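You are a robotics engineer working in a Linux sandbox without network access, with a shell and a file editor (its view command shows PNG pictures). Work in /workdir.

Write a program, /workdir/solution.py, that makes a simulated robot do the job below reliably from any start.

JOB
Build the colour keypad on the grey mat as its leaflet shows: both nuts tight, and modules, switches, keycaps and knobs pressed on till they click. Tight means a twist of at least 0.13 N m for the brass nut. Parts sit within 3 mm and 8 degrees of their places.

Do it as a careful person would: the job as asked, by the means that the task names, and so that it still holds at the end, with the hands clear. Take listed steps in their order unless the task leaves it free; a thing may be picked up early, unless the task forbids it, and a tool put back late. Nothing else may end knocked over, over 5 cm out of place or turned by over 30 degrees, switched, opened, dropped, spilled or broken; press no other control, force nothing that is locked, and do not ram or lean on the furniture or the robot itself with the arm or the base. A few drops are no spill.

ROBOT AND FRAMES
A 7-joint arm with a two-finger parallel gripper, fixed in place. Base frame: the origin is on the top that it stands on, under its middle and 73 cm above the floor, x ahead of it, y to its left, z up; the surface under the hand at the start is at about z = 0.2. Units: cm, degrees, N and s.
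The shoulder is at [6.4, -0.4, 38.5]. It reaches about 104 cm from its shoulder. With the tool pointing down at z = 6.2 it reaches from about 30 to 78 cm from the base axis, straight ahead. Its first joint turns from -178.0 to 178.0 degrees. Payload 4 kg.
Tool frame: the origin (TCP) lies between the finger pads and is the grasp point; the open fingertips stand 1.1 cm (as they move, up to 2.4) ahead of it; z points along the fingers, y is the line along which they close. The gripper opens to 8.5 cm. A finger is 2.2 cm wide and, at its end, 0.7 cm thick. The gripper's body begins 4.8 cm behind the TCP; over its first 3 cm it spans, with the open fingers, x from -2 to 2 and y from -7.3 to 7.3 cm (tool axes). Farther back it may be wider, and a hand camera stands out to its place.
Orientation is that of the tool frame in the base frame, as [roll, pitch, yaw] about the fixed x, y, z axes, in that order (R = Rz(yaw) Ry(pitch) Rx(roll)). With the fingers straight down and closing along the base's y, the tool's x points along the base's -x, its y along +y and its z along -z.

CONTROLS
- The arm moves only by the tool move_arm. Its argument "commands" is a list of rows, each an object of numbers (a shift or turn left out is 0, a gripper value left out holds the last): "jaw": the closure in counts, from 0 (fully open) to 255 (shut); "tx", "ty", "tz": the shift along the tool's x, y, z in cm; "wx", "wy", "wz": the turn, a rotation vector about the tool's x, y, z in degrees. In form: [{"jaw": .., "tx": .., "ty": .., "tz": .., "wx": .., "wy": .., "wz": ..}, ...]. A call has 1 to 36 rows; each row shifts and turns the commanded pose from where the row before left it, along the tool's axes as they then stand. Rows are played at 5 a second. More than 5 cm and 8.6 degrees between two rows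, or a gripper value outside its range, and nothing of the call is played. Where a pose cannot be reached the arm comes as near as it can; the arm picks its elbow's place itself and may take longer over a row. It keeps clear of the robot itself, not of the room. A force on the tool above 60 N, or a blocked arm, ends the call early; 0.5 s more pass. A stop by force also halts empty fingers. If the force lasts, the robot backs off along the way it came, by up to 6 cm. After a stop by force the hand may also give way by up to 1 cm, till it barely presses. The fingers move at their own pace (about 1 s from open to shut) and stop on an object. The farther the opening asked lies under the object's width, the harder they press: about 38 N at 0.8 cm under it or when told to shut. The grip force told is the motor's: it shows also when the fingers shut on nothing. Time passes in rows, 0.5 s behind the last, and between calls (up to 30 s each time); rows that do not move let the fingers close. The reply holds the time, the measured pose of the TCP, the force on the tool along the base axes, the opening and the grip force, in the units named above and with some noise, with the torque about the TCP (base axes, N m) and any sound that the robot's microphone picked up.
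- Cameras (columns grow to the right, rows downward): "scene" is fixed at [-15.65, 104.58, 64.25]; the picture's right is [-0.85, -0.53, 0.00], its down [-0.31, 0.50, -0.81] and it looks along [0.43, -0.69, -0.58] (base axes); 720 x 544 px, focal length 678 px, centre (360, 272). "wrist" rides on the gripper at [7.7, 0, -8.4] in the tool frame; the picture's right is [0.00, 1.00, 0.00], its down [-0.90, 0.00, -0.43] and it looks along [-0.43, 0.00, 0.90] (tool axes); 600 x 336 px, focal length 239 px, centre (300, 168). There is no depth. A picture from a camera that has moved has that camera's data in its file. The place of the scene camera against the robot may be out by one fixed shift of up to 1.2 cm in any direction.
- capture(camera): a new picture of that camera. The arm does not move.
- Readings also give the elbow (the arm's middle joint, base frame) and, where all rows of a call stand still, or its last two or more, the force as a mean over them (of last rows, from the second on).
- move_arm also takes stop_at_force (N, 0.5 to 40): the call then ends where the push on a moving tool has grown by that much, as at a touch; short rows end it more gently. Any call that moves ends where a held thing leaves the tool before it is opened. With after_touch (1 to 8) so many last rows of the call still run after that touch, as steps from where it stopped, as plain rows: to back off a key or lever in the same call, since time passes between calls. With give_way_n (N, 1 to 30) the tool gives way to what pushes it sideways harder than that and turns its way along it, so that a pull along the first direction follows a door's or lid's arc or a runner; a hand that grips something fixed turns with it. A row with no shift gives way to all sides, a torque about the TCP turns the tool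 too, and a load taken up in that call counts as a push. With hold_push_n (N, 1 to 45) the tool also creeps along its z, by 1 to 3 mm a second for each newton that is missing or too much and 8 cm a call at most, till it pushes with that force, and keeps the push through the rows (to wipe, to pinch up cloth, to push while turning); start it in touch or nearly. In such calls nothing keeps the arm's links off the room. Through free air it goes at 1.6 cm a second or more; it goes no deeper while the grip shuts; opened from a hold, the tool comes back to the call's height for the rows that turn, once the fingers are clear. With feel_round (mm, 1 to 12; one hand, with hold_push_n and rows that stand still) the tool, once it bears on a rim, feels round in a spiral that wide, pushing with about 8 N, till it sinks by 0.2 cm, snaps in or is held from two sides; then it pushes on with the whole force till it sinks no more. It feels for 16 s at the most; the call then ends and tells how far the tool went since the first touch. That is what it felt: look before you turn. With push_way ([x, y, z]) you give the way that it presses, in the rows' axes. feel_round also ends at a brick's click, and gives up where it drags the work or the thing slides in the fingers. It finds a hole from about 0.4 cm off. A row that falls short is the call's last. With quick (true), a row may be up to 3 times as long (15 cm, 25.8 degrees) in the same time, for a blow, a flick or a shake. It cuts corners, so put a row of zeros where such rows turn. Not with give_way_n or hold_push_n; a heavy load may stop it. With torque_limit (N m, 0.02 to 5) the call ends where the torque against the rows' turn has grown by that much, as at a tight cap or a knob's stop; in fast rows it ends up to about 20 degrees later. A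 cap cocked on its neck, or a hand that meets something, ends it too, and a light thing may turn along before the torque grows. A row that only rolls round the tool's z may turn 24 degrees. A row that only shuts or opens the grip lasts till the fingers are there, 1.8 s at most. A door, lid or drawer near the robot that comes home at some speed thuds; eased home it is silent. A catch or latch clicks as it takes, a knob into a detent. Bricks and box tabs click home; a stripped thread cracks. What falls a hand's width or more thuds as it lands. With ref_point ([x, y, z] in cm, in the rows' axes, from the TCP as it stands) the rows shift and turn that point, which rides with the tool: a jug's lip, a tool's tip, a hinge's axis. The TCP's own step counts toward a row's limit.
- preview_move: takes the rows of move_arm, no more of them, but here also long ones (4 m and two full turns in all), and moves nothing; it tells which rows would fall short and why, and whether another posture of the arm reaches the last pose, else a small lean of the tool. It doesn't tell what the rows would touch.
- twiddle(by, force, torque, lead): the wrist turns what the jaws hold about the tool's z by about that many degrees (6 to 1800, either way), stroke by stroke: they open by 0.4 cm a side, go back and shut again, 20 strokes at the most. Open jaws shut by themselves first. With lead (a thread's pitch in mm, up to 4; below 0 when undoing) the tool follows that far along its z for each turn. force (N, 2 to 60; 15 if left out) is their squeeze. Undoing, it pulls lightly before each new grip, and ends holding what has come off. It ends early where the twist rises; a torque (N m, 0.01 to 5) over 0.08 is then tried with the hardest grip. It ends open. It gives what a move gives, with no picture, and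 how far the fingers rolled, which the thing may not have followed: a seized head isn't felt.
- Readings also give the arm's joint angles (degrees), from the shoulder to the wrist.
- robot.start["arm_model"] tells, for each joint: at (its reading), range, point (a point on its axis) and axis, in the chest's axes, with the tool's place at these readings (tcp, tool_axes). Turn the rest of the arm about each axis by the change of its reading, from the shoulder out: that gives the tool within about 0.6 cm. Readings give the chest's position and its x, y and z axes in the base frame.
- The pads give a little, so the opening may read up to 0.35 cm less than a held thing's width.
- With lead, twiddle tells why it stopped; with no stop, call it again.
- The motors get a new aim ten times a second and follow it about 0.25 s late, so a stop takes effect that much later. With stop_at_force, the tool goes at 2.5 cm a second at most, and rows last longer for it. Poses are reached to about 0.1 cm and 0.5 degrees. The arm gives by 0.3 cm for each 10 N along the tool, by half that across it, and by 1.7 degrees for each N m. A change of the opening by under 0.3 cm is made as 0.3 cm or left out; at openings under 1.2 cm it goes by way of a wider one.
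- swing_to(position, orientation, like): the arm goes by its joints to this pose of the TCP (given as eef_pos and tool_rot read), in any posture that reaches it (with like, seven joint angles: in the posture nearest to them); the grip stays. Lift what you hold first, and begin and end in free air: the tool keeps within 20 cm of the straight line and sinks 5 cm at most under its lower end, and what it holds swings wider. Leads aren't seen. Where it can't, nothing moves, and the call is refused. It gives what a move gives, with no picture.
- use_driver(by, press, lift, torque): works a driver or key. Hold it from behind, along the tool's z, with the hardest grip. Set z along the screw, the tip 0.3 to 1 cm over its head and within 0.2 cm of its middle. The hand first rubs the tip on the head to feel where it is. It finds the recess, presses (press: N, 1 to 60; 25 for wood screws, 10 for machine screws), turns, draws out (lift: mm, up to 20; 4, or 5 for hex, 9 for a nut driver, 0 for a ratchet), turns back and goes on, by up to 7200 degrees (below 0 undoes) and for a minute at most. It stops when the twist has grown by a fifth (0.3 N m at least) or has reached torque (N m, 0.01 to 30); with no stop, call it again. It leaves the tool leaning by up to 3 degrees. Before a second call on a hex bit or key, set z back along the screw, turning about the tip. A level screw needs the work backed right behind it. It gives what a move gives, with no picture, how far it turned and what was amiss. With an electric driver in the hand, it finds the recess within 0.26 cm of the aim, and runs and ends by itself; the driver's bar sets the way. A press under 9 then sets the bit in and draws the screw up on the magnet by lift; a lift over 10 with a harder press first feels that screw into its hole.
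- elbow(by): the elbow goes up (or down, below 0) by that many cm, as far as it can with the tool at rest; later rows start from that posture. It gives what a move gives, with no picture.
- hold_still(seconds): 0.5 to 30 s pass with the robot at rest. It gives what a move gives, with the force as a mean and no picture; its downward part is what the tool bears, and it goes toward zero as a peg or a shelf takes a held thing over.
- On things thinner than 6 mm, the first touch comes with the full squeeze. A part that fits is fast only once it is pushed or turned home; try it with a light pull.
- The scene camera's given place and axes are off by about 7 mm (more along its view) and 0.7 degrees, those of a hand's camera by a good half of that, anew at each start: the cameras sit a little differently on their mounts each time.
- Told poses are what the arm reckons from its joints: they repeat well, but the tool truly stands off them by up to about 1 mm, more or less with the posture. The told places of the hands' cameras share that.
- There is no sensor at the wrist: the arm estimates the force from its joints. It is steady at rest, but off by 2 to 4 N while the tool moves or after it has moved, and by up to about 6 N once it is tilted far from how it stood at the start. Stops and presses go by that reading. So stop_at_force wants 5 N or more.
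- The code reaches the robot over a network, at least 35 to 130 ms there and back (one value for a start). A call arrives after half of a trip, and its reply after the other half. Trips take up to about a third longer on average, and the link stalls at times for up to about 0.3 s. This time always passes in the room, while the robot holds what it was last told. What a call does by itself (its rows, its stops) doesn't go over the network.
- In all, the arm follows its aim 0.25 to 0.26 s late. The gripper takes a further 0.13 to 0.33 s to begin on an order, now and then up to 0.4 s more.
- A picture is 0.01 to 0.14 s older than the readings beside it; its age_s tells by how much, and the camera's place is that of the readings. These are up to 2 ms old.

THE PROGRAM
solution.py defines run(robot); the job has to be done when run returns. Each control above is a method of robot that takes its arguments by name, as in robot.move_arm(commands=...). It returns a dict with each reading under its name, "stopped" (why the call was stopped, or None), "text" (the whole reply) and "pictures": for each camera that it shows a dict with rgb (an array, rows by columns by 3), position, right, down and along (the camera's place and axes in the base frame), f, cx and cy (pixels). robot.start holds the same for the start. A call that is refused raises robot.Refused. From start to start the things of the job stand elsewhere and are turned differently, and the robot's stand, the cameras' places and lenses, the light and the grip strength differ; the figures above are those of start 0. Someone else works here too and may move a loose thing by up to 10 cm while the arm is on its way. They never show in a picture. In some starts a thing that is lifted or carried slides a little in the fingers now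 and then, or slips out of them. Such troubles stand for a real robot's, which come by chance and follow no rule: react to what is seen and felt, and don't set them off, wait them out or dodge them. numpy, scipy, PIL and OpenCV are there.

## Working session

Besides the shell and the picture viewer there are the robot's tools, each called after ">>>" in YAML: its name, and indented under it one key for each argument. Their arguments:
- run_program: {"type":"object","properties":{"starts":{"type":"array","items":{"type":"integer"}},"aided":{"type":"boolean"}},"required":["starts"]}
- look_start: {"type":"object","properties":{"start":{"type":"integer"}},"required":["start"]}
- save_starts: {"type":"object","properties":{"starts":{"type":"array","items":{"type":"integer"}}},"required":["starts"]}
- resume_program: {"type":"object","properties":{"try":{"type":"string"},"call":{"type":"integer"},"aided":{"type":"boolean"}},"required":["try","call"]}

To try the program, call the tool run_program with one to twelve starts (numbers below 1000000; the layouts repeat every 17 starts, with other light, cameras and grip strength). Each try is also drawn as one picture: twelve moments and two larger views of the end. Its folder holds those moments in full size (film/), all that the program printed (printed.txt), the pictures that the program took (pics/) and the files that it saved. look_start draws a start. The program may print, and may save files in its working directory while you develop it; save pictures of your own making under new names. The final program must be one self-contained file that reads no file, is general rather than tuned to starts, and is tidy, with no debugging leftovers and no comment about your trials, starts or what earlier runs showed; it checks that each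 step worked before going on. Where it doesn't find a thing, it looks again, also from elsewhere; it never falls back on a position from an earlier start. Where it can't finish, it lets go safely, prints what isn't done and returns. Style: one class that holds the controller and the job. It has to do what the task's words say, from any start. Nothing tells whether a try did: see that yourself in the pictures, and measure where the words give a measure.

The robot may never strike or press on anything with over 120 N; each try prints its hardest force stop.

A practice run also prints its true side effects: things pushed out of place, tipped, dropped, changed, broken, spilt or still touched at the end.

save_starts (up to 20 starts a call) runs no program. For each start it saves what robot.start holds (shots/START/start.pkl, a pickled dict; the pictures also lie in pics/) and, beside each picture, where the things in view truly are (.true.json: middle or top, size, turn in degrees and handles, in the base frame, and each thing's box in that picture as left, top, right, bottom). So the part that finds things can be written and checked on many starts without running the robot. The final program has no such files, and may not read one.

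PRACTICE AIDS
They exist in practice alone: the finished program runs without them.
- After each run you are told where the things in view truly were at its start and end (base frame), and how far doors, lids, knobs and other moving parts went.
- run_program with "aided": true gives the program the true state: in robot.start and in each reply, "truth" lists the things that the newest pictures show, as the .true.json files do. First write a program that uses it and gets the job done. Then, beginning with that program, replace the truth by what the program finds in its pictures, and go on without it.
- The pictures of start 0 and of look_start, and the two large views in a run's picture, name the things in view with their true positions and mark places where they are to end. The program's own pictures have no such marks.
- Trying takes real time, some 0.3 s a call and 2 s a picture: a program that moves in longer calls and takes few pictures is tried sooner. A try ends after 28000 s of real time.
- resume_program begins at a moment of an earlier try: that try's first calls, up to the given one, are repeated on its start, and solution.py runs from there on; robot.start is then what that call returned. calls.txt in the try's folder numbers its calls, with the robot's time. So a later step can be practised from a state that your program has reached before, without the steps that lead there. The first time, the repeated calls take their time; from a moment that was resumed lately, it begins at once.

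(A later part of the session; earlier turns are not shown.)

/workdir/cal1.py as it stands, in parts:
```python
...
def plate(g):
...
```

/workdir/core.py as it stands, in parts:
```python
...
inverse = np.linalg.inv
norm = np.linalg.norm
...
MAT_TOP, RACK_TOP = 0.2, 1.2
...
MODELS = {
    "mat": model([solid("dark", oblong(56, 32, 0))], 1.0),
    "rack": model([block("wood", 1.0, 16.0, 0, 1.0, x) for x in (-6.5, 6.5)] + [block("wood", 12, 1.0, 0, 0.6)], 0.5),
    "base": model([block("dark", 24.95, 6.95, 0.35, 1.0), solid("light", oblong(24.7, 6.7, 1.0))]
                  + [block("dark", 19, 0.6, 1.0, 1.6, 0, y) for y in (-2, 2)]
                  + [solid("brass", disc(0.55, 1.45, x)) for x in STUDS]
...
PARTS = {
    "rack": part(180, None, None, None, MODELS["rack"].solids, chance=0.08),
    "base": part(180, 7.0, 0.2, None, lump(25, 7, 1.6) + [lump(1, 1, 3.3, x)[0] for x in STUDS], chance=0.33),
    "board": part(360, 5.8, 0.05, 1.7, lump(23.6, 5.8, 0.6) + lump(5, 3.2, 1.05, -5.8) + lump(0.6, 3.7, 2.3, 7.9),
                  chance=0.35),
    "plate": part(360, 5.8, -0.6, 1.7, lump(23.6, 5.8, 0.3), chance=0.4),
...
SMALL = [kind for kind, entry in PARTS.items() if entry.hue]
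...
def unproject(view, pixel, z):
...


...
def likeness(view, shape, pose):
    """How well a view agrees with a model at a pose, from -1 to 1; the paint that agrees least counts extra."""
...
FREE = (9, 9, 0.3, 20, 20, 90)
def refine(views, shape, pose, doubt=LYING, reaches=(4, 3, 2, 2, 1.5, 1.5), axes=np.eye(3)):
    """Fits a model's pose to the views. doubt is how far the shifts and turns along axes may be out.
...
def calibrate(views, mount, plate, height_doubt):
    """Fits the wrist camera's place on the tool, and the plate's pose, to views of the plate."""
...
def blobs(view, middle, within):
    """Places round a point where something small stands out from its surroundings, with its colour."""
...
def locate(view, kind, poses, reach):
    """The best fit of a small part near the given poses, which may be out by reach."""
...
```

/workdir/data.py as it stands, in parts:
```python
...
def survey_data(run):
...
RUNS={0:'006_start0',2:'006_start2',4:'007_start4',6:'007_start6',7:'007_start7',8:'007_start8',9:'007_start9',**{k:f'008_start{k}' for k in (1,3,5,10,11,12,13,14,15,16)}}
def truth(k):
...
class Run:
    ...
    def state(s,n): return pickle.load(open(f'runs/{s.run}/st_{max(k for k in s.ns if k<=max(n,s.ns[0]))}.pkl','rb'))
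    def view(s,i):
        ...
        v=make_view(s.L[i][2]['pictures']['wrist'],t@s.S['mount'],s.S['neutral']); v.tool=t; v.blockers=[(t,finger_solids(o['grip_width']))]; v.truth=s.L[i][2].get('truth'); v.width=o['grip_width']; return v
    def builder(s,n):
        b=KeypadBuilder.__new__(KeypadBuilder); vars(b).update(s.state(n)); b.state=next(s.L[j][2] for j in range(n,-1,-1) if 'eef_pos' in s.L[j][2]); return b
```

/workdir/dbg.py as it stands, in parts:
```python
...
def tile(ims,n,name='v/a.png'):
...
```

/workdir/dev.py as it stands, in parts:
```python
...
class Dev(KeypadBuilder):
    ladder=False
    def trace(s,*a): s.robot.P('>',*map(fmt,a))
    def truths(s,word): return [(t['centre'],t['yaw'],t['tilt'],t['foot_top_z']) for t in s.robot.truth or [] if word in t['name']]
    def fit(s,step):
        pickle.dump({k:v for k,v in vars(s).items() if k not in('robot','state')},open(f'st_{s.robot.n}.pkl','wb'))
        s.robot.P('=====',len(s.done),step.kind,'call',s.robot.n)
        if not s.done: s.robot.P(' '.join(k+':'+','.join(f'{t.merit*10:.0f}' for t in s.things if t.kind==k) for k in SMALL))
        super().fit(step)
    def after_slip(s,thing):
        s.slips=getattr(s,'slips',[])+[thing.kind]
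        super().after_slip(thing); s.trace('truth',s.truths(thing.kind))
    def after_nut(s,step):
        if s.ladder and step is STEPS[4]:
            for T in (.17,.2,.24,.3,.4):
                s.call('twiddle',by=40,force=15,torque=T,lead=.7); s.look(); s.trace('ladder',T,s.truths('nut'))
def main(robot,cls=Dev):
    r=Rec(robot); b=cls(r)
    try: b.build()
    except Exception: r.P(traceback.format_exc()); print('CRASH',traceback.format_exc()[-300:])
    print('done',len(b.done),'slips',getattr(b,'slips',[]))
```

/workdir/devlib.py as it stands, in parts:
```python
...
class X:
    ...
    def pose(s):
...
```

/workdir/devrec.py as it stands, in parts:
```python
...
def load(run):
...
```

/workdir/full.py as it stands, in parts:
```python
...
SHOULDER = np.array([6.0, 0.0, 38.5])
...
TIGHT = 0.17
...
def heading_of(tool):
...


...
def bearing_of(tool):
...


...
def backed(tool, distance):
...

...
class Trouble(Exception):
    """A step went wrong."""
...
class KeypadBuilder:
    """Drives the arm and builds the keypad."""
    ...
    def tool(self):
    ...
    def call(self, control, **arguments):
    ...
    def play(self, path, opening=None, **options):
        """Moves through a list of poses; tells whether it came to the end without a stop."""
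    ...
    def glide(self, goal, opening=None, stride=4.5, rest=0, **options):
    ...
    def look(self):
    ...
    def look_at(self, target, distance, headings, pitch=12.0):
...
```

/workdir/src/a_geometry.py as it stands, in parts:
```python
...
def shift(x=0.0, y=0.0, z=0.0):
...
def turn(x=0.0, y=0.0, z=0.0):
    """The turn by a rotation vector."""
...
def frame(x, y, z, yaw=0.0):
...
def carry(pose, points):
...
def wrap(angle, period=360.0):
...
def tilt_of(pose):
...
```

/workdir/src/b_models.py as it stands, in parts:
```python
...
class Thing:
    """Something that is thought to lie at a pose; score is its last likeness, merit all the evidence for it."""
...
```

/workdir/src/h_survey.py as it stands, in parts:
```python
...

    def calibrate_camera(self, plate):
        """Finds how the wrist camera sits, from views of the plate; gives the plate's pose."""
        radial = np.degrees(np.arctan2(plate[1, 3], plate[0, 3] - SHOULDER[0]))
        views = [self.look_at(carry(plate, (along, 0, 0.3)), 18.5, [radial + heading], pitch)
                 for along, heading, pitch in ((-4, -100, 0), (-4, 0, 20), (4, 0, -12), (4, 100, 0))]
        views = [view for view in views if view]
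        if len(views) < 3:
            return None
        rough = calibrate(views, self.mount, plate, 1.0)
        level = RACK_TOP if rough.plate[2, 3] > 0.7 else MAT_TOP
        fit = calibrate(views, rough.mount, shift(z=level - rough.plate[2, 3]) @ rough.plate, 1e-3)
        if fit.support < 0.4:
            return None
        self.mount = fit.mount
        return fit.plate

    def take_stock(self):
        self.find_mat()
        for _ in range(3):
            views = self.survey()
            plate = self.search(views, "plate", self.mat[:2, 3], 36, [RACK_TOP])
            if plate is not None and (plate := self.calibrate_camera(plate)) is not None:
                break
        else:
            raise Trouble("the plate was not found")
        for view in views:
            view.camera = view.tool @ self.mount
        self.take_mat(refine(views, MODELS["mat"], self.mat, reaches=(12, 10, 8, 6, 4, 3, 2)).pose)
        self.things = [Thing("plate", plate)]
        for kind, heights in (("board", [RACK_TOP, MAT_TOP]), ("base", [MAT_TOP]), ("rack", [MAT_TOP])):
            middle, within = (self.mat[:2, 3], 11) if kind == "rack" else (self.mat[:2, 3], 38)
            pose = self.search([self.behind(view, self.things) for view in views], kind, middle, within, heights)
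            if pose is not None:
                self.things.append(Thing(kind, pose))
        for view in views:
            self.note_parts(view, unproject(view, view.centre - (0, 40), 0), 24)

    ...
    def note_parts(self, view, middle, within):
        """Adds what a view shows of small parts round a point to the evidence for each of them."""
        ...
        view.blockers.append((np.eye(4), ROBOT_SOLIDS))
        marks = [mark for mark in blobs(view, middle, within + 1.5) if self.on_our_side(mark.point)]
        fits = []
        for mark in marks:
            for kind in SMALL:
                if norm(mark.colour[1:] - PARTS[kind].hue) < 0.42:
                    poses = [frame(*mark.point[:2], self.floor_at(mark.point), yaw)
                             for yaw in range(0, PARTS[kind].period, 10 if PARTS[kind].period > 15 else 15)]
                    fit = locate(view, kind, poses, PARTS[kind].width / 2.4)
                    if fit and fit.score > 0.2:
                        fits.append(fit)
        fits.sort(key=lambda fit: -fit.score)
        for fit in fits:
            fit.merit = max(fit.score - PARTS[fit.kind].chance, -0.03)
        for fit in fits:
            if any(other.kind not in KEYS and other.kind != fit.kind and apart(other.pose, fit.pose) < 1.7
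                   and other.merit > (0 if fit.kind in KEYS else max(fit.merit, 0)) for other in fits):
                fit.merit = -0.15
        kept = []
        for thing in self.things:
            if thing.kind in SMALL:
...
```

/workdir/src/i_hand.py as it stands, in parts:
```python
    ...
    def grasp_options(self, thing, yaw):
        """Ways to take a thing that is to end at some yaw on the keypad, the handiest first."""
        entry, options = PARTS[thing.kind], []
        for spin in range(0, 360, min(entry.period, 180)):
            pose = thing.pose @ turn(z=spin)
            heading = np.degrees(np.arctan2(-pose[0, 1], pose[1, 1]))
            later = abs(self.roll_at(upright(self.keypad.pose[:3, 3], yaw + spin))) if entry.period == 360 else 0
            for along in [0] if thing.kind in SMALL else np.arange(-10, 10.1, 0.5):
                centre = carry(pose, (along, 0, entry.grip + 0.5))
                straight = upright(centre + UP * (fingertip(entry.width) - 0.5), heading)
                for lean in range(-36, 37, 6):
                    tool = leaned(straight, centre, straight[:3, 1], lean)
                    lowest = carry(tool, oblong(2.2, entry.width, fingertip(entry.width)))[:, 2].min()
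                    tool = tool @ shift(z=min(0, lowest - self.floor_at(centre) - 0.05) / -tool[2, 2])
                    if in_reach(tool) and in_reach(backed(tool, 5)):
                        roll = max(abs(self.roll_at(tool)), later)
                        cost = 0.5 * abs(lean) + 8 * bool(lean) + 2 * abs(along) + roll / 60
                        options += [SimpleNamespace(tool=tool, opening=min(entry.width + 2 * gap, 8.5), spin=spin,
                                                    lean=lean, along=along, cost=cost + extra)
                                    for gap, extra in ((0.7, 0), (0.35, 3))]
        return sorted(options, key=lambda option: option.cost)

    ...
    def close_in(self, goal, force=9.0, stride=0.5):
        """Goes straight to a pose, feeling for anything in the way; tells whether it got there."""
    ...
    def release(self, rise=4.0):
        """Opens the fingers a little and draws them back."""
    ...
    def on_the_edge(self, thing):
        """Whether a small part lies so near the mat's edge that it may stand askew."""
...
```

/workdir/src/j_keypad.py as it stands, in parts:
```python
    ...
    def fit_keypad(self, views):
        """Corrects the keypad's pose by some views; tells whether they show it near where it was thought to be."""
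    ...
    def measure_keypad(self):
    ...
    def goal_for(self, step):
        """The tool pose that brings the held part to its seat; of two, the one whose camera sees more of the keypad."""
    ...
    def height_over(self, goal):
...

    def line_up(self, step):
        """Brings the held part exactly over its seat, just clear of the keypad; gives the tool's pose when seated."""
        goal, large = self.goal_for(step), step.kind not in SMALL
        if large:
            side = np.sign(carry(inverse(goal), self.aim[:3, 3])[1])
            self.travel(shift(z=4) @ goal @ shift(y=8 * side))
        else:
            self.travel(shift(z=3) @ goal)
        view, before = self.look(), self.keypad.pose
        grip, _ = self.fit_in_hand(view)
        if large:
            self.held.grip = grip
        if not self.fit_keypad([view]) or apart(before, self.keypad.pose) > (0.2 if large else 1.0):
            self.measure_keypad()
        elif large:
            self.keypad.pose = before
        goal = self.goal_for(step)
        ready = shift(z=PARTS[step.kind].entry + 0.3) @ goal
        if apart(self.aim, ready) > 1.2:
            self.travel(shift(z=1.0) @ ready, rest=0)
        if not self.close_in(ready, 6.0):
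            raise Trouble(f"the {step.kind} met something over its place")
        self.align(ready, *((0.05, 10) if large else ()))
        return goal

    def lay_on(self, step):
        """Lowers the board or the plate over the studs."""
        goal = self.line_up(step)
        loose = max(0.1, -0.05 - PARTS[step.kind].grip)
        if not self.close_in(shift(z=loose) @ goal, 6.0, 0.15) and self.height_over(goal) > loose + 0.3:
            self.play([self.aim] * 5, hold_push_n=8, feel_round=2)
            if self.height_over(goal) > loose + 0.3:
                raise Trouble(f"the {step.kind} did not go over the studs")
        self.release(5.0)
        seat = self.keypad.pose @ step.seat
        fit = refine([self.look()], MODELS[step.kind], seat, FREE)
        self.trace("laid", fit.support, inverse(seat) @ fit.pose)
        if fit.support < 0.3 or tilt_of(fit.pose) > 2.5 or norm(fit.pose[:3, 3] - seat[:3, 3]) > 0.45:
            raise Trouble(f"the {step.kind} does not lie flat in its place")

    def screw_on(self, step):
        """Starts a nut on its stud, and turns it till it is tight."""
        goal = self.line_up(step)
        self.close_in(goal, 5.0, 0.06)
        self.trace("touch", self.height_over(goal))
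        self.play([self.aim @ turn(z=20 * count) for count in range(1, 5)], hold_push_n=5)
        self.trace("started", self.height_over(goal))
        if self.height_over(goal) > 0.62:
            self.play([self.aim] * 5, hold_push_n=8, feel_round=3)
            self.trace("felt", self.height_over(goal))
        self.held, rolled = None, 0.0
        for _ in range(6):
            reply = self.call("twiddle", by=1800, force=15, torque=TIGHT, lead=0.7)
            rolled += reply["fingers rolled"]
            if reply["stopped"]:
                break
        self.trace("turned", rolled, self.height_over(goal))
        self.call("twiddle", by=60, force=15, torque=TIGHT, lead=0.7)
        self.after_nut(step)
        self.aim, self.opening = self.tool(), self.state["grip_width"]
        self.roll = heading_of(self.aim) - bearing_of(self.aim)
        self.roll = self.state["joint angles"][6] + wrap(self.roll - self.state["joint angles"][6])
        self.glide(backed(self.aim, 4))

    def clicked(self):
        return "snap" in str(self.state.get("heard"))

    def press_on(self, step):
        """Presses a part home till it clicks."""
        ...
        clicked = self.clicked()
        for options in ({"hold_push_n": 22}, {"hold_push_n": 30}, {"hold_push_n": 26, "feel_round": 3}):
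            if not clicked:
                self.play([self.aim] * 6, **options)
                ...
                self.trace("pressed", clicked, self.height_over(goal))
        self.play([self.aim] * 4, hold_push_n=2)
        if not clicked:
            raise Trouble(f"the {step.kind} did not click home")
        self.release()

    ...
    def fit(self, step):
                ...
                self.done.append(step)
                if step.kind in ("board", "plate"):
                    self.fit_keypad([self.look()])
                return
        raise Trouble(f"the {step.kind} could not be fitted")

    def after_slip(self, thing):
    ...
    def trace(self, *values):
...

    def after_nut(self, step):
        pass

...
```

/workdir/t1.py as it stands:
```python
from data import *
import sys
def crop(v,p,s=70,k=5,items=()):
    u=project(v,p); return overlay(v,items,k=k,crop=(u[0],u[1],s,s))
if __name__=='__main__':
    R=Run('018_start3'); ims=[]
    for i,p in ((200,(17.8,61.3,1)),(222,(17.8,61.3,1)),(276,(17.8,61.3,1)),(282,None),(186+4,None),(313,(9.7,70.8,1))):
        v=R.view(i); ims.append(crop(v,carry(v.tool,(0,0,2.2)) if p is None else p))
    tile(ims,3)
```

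View /workdir/v/a.png

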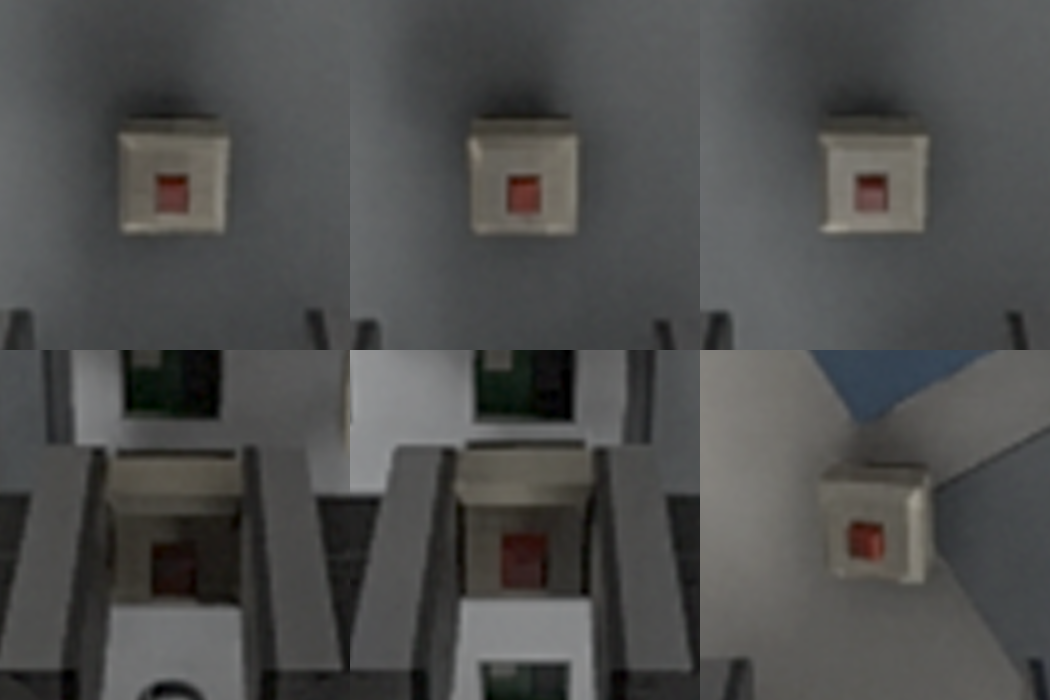

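```bash
cd /workdir && grep -h "^#289" runs/018_start3/log.txt | cut -c110-420; grep -B3 "pressed True 0.05\|pressed True -0.01\|felt" runs/018_start3/log.txt | grep feel_round | cut -c120-400; cat > t2.py <<'E'
from t1 import *
R=Run('018_start3'); ims=[]
for i in (200,222,276):
    v=R.view(i); p=np.array([17.8,61.3,.2])
    print([(m.point,m.colour) for m in blobs(v,p,2)])
    P=frame(*p,14); sh=MODELS['switch']
    f=refine([v],sh,P,reaches=(2.5,2,1.5)); print(pp(f.pose),f.support,likeness(v,sh,f.pose))
    ims.append(crop(v,p+UP,50,8,[('switch',f.pose)]))
    g=locate(v,'switch',[frame(*p,y) for y in range(0,90,10)],.65); print(pp(g.pose),g.score)
    ims.append(crop(v,p+UP,50,8,[('switch',g.pose)]))
tile(ims,3)
E
python t2.py
```

```text
 Tz -0.03 w 1.56 42.6 stopped in row 6: it sank and bears again, or is held from two sides; the commanded pose is now the measured one {'the tool went since the first touch': [0.03, 0.0, 0.04]} j [69, 50, -14, 113, 32, 19, -19] t944.3 r953
 42.6  {'the tool went since the first touch': [-0.16, -0.22, -0.42]} j [78, 56, -5, 87, 6, 37, -76] t192.0 r180
6 42.7 stopped in row 6: it sank and bears again, or is held from two sides; the commanded pose is now the measured one {'the tool went since the first touch': [-0.02, -0.23, -0.36], 'heard': 'snap'} j [74, 54, -8, 98, 15, 25, -3] t714.3 r723
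.6 42.9 stopped in row 6: it sank and bears again, or is held from two sides; the commanded pose is now the measured one {'the tool went since the first touch': [-0.01, -0.27, -0.48], 'heard': 'snap'} j [74, 52, -8, 105, 17, 21, -4] t751.0 r769
[(array([17.13, 62.13,  0.9 ]), array([-0.87,  0.02,  0.04]))]
(17.78,61.31,0.20 y14.1 t0.0) 0.7817279634290127 0.6796594746022837
(17.78,61.31,0.20 y14.0 t0.0) 0.6809686433105588
[(array([17.13, 62.3 ,  0.9 ]), array([-0.9 ,  0.02,  0.04]))]
(17.79,61.30,0.20 y14.0 t0.0) 0.7537403542806854 0.6850663615765784
(17.80,61.30,0.20 y13.9 t0.0) 0.6849805787959726
[(array([17.3 , 62.13,  0.9 ]), array([-0.83,  0.02,  0.04]))]
(17.79,61.32,0.20 y13.8 t0.0) 0.7019965575959736 0.6031121688542753
(17.79,61.32,0.20 y13.9 t0.0) 0.6031723583662596
```

View /workdir/v/a.png

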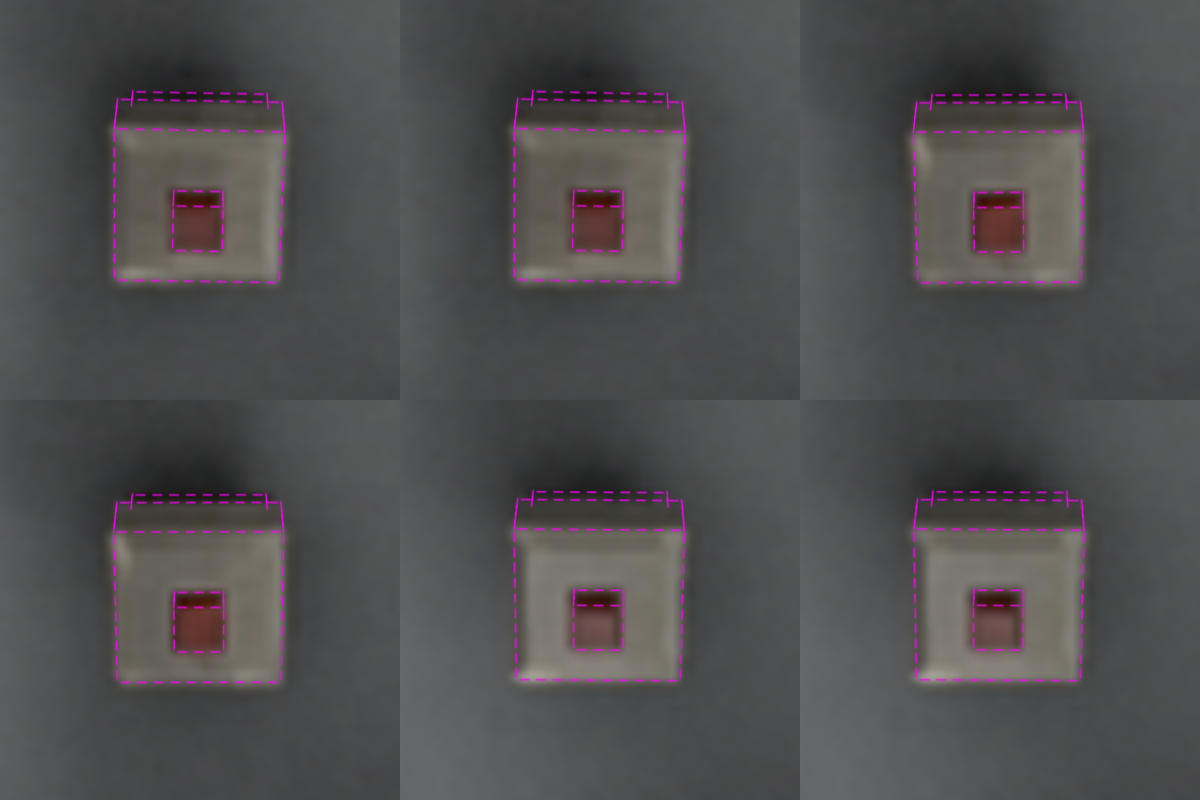

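```bash
cd /workdir && cat > t_ins.py <<'E'
import re,sys,numpy as np
np.set_printoptions(precision=2,suppress=True)
for run in sys.argv[1:]:
    ref=None; out=''
    for l in open(f'runs/{run}/log.txt'):
        if l.startswith('====='): print(out); out=l.split()[2]+': '; ref=None
        m=re.match(r"#\d+ (\w{4})\d* (\{.*?\})? ?\[(.*?)\] \[(.*?)\] F \[(.*?)\]",l)
        if not m: continue
        p=np.array(eval(m[3])); F=np.array(eval(m[5]))
        if m[1]=='swin': ref=p; rad=(p[:2]-[6,0])/np.linalg.norm(p[:2]-[6,0]); F0=F
        elif ref is not None and m[2] and m[1]=='move':
            d=p-ref; o=eval(m[2]); tag=''.join(f'{k[0]}{v:g}' for k,v in o.items())
            out+=f" {tag}({d[:2]@rad:.2f},{rad[0]*d[1]-rad[1]*d[0]:.2f},{d[2]:.2f}|{(F-F0)[:2]@rad:.0f},{F[2]:.0f}){'!' if 'snap' in l else ''}"
        elif m[1]=='move': ref=None
    print(out)
E
python t_ins.py 018_start3 015_start4
```

```text
base: 
board:  s6(0.00,-0.02,-1.99|-0,-0)
plate:  s6(-0.00,0.09,-1.40|2,0)
nut:  s5(-0.00,0.01,-0.34|-1,2) h5(0.06,-0.04,-0.36|0,6) h8f3(-0.18,0.07,-0.76|-3,8)
nut:  s5(-0.05,0.03,-0.70|-1,-1) h5(-0.04,0.03,-0.72|-1,3)
radio:  s5(-0.05,0.06,-0.31|1,2) h22(0.02,0.05,-0.43|-6,22) h30(-0.04,0.02,-0.49|-9,30) h26f3(-0.25,0.01,-0.87|1,2)! h2(-0.25,0.01,-0.87|1,2)
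screen:  s5(0.06,0.03,-0.32|1,2) h22(0.11,0.03,-0.45|-5,22) h30(0.10,0.03,-0.46|-8,30) h26f3(-0.18,0.02,-0.95|0,2)! h2(-0.17,0.02,-0.95|0,2)
switch:  s5(-0.00,0.06,-0.64|-2,2) h22(-0.03,0.08,-0.77|-7,22)! h2(-0.03,0.07,-0.77|-2,2)
switch:  s5(-0.02,0.04,-0.68|1,2) h22(-0.01,0.05,-0.81|-3,23)! h2(-0.01,0.05,-0.81|2,2)
switch:  s5(0.00,0.00,-0.72|-1,4) h22(-0.02,-0.01,-0.88|-4,21)! h2(-0.02,-0.01,-0.88|1,1)
switch:  s5(-0.03,0.08,-0.75|-3,2) h22(-0.07,0.09,-0.88|-7,22)! h2(-0.06,0.08,-0.88|-2,2)
switch:  s5(-0.00,-0.03,-0.28|1,1) h22(0.10,-0.01,-0.38|-2,20) h30(0.30,0.03,-0.91|-1,26) h26f3(0.30,0.00,-0.87|1,2) h2(0.30,0.00,-0.87|1,2) s5(0.01,-0.01,-0.63|-1,4) h22(0.03,0.02,-0.75|-5,23)! h2(0.03,0.01,-0.75|1,2)
switch: 
 s6(0.03,-0.02,-1.39|-2,-0) s5(-0.03,-0.02,-0.46|-0,3) h6(-0.08,-0.07,-0.69|-1,3) h4t0.2(0.04,0.03,-0.76|-4,5) s5(0.08,0.04,-0.29|-0,4) h8(0.12,0.01,-0.34|-1,8) h14(0.11,0.04,-0.52|-2,13) h20(0.12,0.03,-0.92|-2,20)! h28(0.14,0.04,-0.92|-5,28) h2(0.04,0.00,-0.90|1,2) s5(-0.01,-0.02,-0.68|-1,3) h8(0.01,-0.01,-0.70|-2,8) h14(0.02,-0.05,-0.75|-4,14) h20(0.03,-0.03,-0.84|-5,19)! h28(0.08,-0.08,-0.88|-7,29) h2(0.02,-0.02,-0.81|-0,2) s5(0.02,0.02,-0.56|0,1) h8(-0.03,-0.01,-0.67|1,5)! h14(-0.01,-0.01,-0.67|-3,14) h20(-0.02,-0.02,-0.68|-5,20) h28(-0.02,-0.02,-0.69|-5,26) h2(-0.03,0.00,-0.68|0,3) s5(-0.03,-0.00,-1.26|1,2) h8(-0.00,-0.01,-1.29|0,7) h14(-0.00,-0.02,-1.30|0,14) h20(-0.03,-0.01,-1.40|-1,20)! h28(0.00,0.02,-1.58|-2,26) h2(-0.02,0.03,-1.56|2,2)
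```

```bash
cd /workdir && cat > ed.py <<'E'
def sub(f, old, new, n=1):
    f='src/'+f if '/' not in f else f
    s=open(f).read(); assert s.count(old)>=1, (f, old); open(f,'w').write(s.replace(old,new,n))
def between(f, a, b, new):
    f='src/'+f if '/' not in f else f
    s=open(f).read(); i=s.index(a); j=s.index(b,i) if b else len(s); open(f,'w').write(s[:i]+new+s[j:])
E
python - <<'E'
from ed import *
f='h_survey.py'
between(f,'    def calibrate_camera','    def take_stock','''    def calibrate_camera(self, plate, far_views):
        """Finds how the wrist camera sits, from near and far views of the plate; gives the plate's pose."""
        radial = np.degrees(np.arctan2(plate[1, 3], plate[0, 3] - SHOULDER[0]))
        views = [self.look_at(carry(plate, (along, 0, 0.3)), 18.5, [radial + heading], pitch)
                 for along, heading, pitch in ((-4, -100, 0), (-4, 0, 20), (4, 0, -12), (4, 100, 0))]
        views = [view for view in views if view]
        if len(views) < 3:
            return None
        rough = calibrate(views, self.mount, plate, 1.0)
        level = RACK_TOP if rough.plate[2, 3] > 0.7 else MAT_TOP
        fit = calibrate(views, rough.mount, shift(z=level - rough.plate[2, 3]) @ rough.plate, 1e-3)
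        if fit.support < 0.4:
            return None
        for view in far_views:
            view.camera = view.tool @ fit.mount
            if refine([view], MODELS["plate"], fit.plate).support > 0.45:
                views.append(view)
        fit = calibrate(views, fit.mount, fit.plate, 1e-3)
        self.mount = fit.mount
        return fit.plate

''')
sub(f,'self.calibrate_camera(plate))','self.calibrate_camera(plate, views))')
sub(f,'''                    fit = locate(view, kind, poses, PARTS[kind].width / 2.4)
                    if fit and fit.score > 0.2:
                        fits.append(fit)
        fits.sort(key=lambda fit: -fit.score)
''','''                    fits.append(locate(view, kind, poses, max(PARTS[kind].width / 2.4, 1.0)))
        for thing in self.things:
            if thing.kind in SMALL and norm(thing.pose[:2, 3] - middle[:2]) < within:
                fits.append(locate(view, thing.kind, [thing.pose @ turn(z=yaw) for yaw in (-8, 0, 8)], 0.5))
        fits = sorted((fit for fit in fits if fit and fit.score > 0.2), key=lambda fit: -fit.score)
''')
f='i_hand.py'
sub(f,'''        entry, options = PARTS[thing.kind], []
        for spin''','''        entry, options = PARTS[thing.kind], []
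        grip = 0.1 if thing.kind in SMALL and self.on_the_edge(thing) else entry.grip
        for spin''')
sub(f,'carry(pose, (along, 0, entry.grip + 0.5))','carry(pose, (along, 0, grip + 0.5))')
f='j_keypad.py'
between(f,'    def lay_on','    def clicked','''    def lay_on(self, step):
        """Lowers the board or the plate over the studs."""
        loose = max(0.1, -0.05 - PARTS[step.kind].grip)
        for along, across in ((0, 0), (0, 0), (0.09, 0), (-0.09, 0), (0, 0.09), (0, -0.09)):
            goal = self.line_up(step, shift(along, across))
            self.close_in(shift(z=loose) @ goal, 6.0, 0.15)
            self.trace("lowered", self.height_over(goal))
            if self.height_over(goal) < loose + 0.3:
                break
            self.glide(shift(z=4) @ goal)
            self.measure_keypad()
        else:
            raise Trouble(f"the {step.kind} did not go over the studs")
        self.release(5.0)
        view, seat = self.look(), self.keypad.pose @ step.seat
        fit = refine([view], MODELS[step.kind], seat, FREE)
        self.trace("laid", fit.support, inverse(seat) @ fit.pose)
        if fit.support < 0.3 or tilt_of(fit.pose) > 2.5 or norm(fit.pose[:3, 3] - seat[:3, 3]) > 0.45:
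            raise Trouble(f"the {step.kind} does not lie flat in its place")
        self.keypad.pose = refine([view], MODELS[step.kind], seat).pose @ inverse(step.seat)

    def twiddle(self, by, torque):
        self.call("twiddle", by=by, force=15, torque=torque, lead=0.7)
        self.aim, self.opening, joint = self.tool(), self.state["grip_width"], self.state["joint angles"][6]
        self.roll = joint + wrap(heading_of(self.aim) - bearing_of(self.aim) - joint)
        return self.state["fingers rolled"]

    def tighten(self):
        rolled = 0.0
        while rolled < 3200:
            rolled += self.twiddle(1800, TIGHT)
            if self.state["stopped"]:
                break
        self.trace("turned", rolled)
        for _ in range(3):
            if self.twiddle(40, TIGHT + 0.02) < 5:
                break

    def screw_on(self, step):
        """Starts a nut on its stud, and turns it till it is tight."""
        goal = self.line_up(step)
        self.close_in(goal, 5.0, 0.08)
        self.trace("touch", self.height_over(goal))
        if self.height_over(goal) > 0.6:
            self.play([self.aim] * 5, hold_push_n=8, feel_round=3)
            self.trace("felt", self.height_over(goal))
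        if self.height_over(goal) > 0.6:
            raise Trouble("the nut did not go onto its stud")
        self.play([self.aim @ turn(z=20 * count) for count in range(1, 5)], hold_push_n=5)
        self.held = None
        self.tighten()
        self.glide(backed(self.aim, 4))

''')
sub(f,'''        for options in ({"hold_push_n": 22}, {"hold_push_n": 30}, {"hold_push_n": 26, "feel_round": 3}):
''','''        pushes = [{"hold_push_n": 22}, {"hold_push_n": 30}, {"hold_push_n": 26, "feel_round": 3}]
        for options in pushes[::-1] if self.height_over(goal) > 0.33 else pushes:
''')
sub(f,'''        self.play([self.aim] * 4, hold_push_n=2)
''','''        self.play([self.aim] * 3, hold_push_n=2)
''')
sub(f,'def line_up(self, step):','def line_up(self, step, offset=np.eye(4)):')
sub(f,'''        goal = self.goal_for(step)
        ready =''','''        goal = self.goal_for(step) @ offset
        ready =''')
sub(f,'''                if step.kind in ("board", "plate"):
                    self.fit_keypad([self.look()])
''','')
between(f,'    def after_nut','    def build','')
s=open('dev.py').read()
a=s.index('    def after_nut'); b=s.index('def main')
s=s[:a]+'''    def tighten(s):
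        if s.short: s.twiddle(100,TIGHT)
        else: super().tighten()
'''+s[b:]
s=s.replace('ladder=False','short=False').replace('''        super().fit(step)
''','''        try: super().fit(step)
        except Trouble as e:
            if len(s.done)<3: raise
            print('SKIP',len(s.done),step.kind,e); s.done.append(step)
            if s.held: s.release()
''').replace("        super().after_slip(thing); s.trace","        s.call('hold_still',seconds=1); super().after_slip(thing); s.trace")
open('dev.py','w').write(s)
E
./build.sh; cat > solution.py <<'E'
import sys; sys.path.insert(0,'/workdir')
import dev
def run(robot):
    dev.Dev.short=True
    dev.main(robot)
E
cat > t_stock.py <<'E'
from data import *
import sys
class Fake:
    def __init__(s,st): s.start=st
for k in map(int,sys.argv[1:]):
    S=survey_data(RUNS[k]); V=S['V'][1:10]; b=KeypadBuilder(Fake(S['start'])); b.mat=S['mat']; b.mount=S['mount']; T=truth(k)
    b.things=[Thing(t.kind,t.pose) for t in pickle.load(open(f'runs/{RUNS[k]}/large.pkl','rb'))]; t0=time.time()
    for v in V: b.note_parts(v,unproject(v,v.centre-(0,40),0),24)
    print(k,' '.join(kind+':'+','.join(f'{t.merit*10:.0f}' for t in sorted((t for t in b.things if t.kind==kind),key=lambda t:-t.merit)) for kind in SMALL),f'{time.time()-t0:.0f}s',flush=True)
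E
export OMP_NUM_THREADS=1; python t_stock.py 0 1 2 3 4 5 6 7 8 > o1 & python t_stock.py 9 10 11 12 13 14 15 16 > o2; wait; cat o1 o2
```

```text
0 nut:12,8 radio:0 screen:7 switch:12,10,9,7,5,4 knob:16,8 red:6 green:5 blue:12 yellow:3 white:11 purple:12 24s
1 nut:13,9 radio:3 screen:2 switch:12,9,7,5,3,3 knob:17,12 red:5 green:11 blue:5 yellow: white:9 purple:5 19s
2 nut:11 radio:4 screen:6,1 switch:11,5,5,5,3 knob:13,10 red:4 green:5 blue:6 yellow:12 white:6 purple:5 25s
3 nut:11,3 radio:4 screen:2,1 switch:10,10,6,5,4,1 knob:9,2 red:1 green:10 blue:9 yellow:13 white:0 purple:5 21s
4 nut:7,6 radio:5 screen:5 switch:10,10,10,8,6,4 knob:7,2 red:12 green:6 blue:10 yellow:11 white:6 purple:5 17s
5 nut:8,5 radio: screen:10,0 switch:11,10,9,8,5,4 knob:8,7 red:5 green:5 blue:12 yellow:7 white:5 purple:5 23s
6 nut:10,7 radio:6 screen:9 switch:11,10,7,6,5,3 knob:14,8 red:9 green:13 blue:6 yellow:7 white:9,0 purple:5 19s
7 nut:5,4 radio:3 screen:10 switch:11,10,9,5,4,3 knob:10,7 red:4 green:4 blue:7 yellow:9 white:6 purple:9 23s
8 nut:11,10 radio:5,1 screen:6 switch:11,10,6,6,4,2 knob:6,1 red:2 green:4 blue:11 yellow:8 white:9 purple:11 17s
9 nut:12,2 radio:3 screen:7 switch:8,7,5,5,3,3 knob:9,2 red:5 green:10 blue:9 yellow:10 white:8 purple:5 24s
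10 nut:15,6 radio:7 screen:0 switch:11,10,10,9,6,5 knob:12,12 red:5 green:11 blue:11 yellow:6 white:12 purple:7 24s
11 nut:4,3 radio:0 screen:2 switch:8,7,7,6,4,4 knob:8,7 red:3 green:3 blue:3 yellow:6 white:6 purple:4 27s
12 nut:5,4 radio:7 screen:14 switch:10,9,6,5,5,4 knob:10,8 red:10 green:4 blue:6 yellow:5 white:4 purple:4 21s
13 nut:11,8 radio:0 screen:2 switch:11,9,6,6,5,4 knob:7,3 red:11 green:5 blue:9 yellow:6 white:5,0 purple:5 16s
14 nut:9,6 radio:12 screen:10 switch:11,8,6,6,5,5 knob:12,4 red:5 green:10 blue:5 yellow:14 white:5 purple:8 23s
15 nut:7,4 radio:5 screen:12,1 switch:10,9,5,5,5,3 knob:7,6 red:5 green:4 blue:9 yellow:6 white:6 purple:4 30s
16 nut:10,5 radio:7 screen:11 switch:11,6,6,6,4,3 knob:6,2 red:7 green:8 blue:12 yellow:6 white:8 purple:10 19s
```

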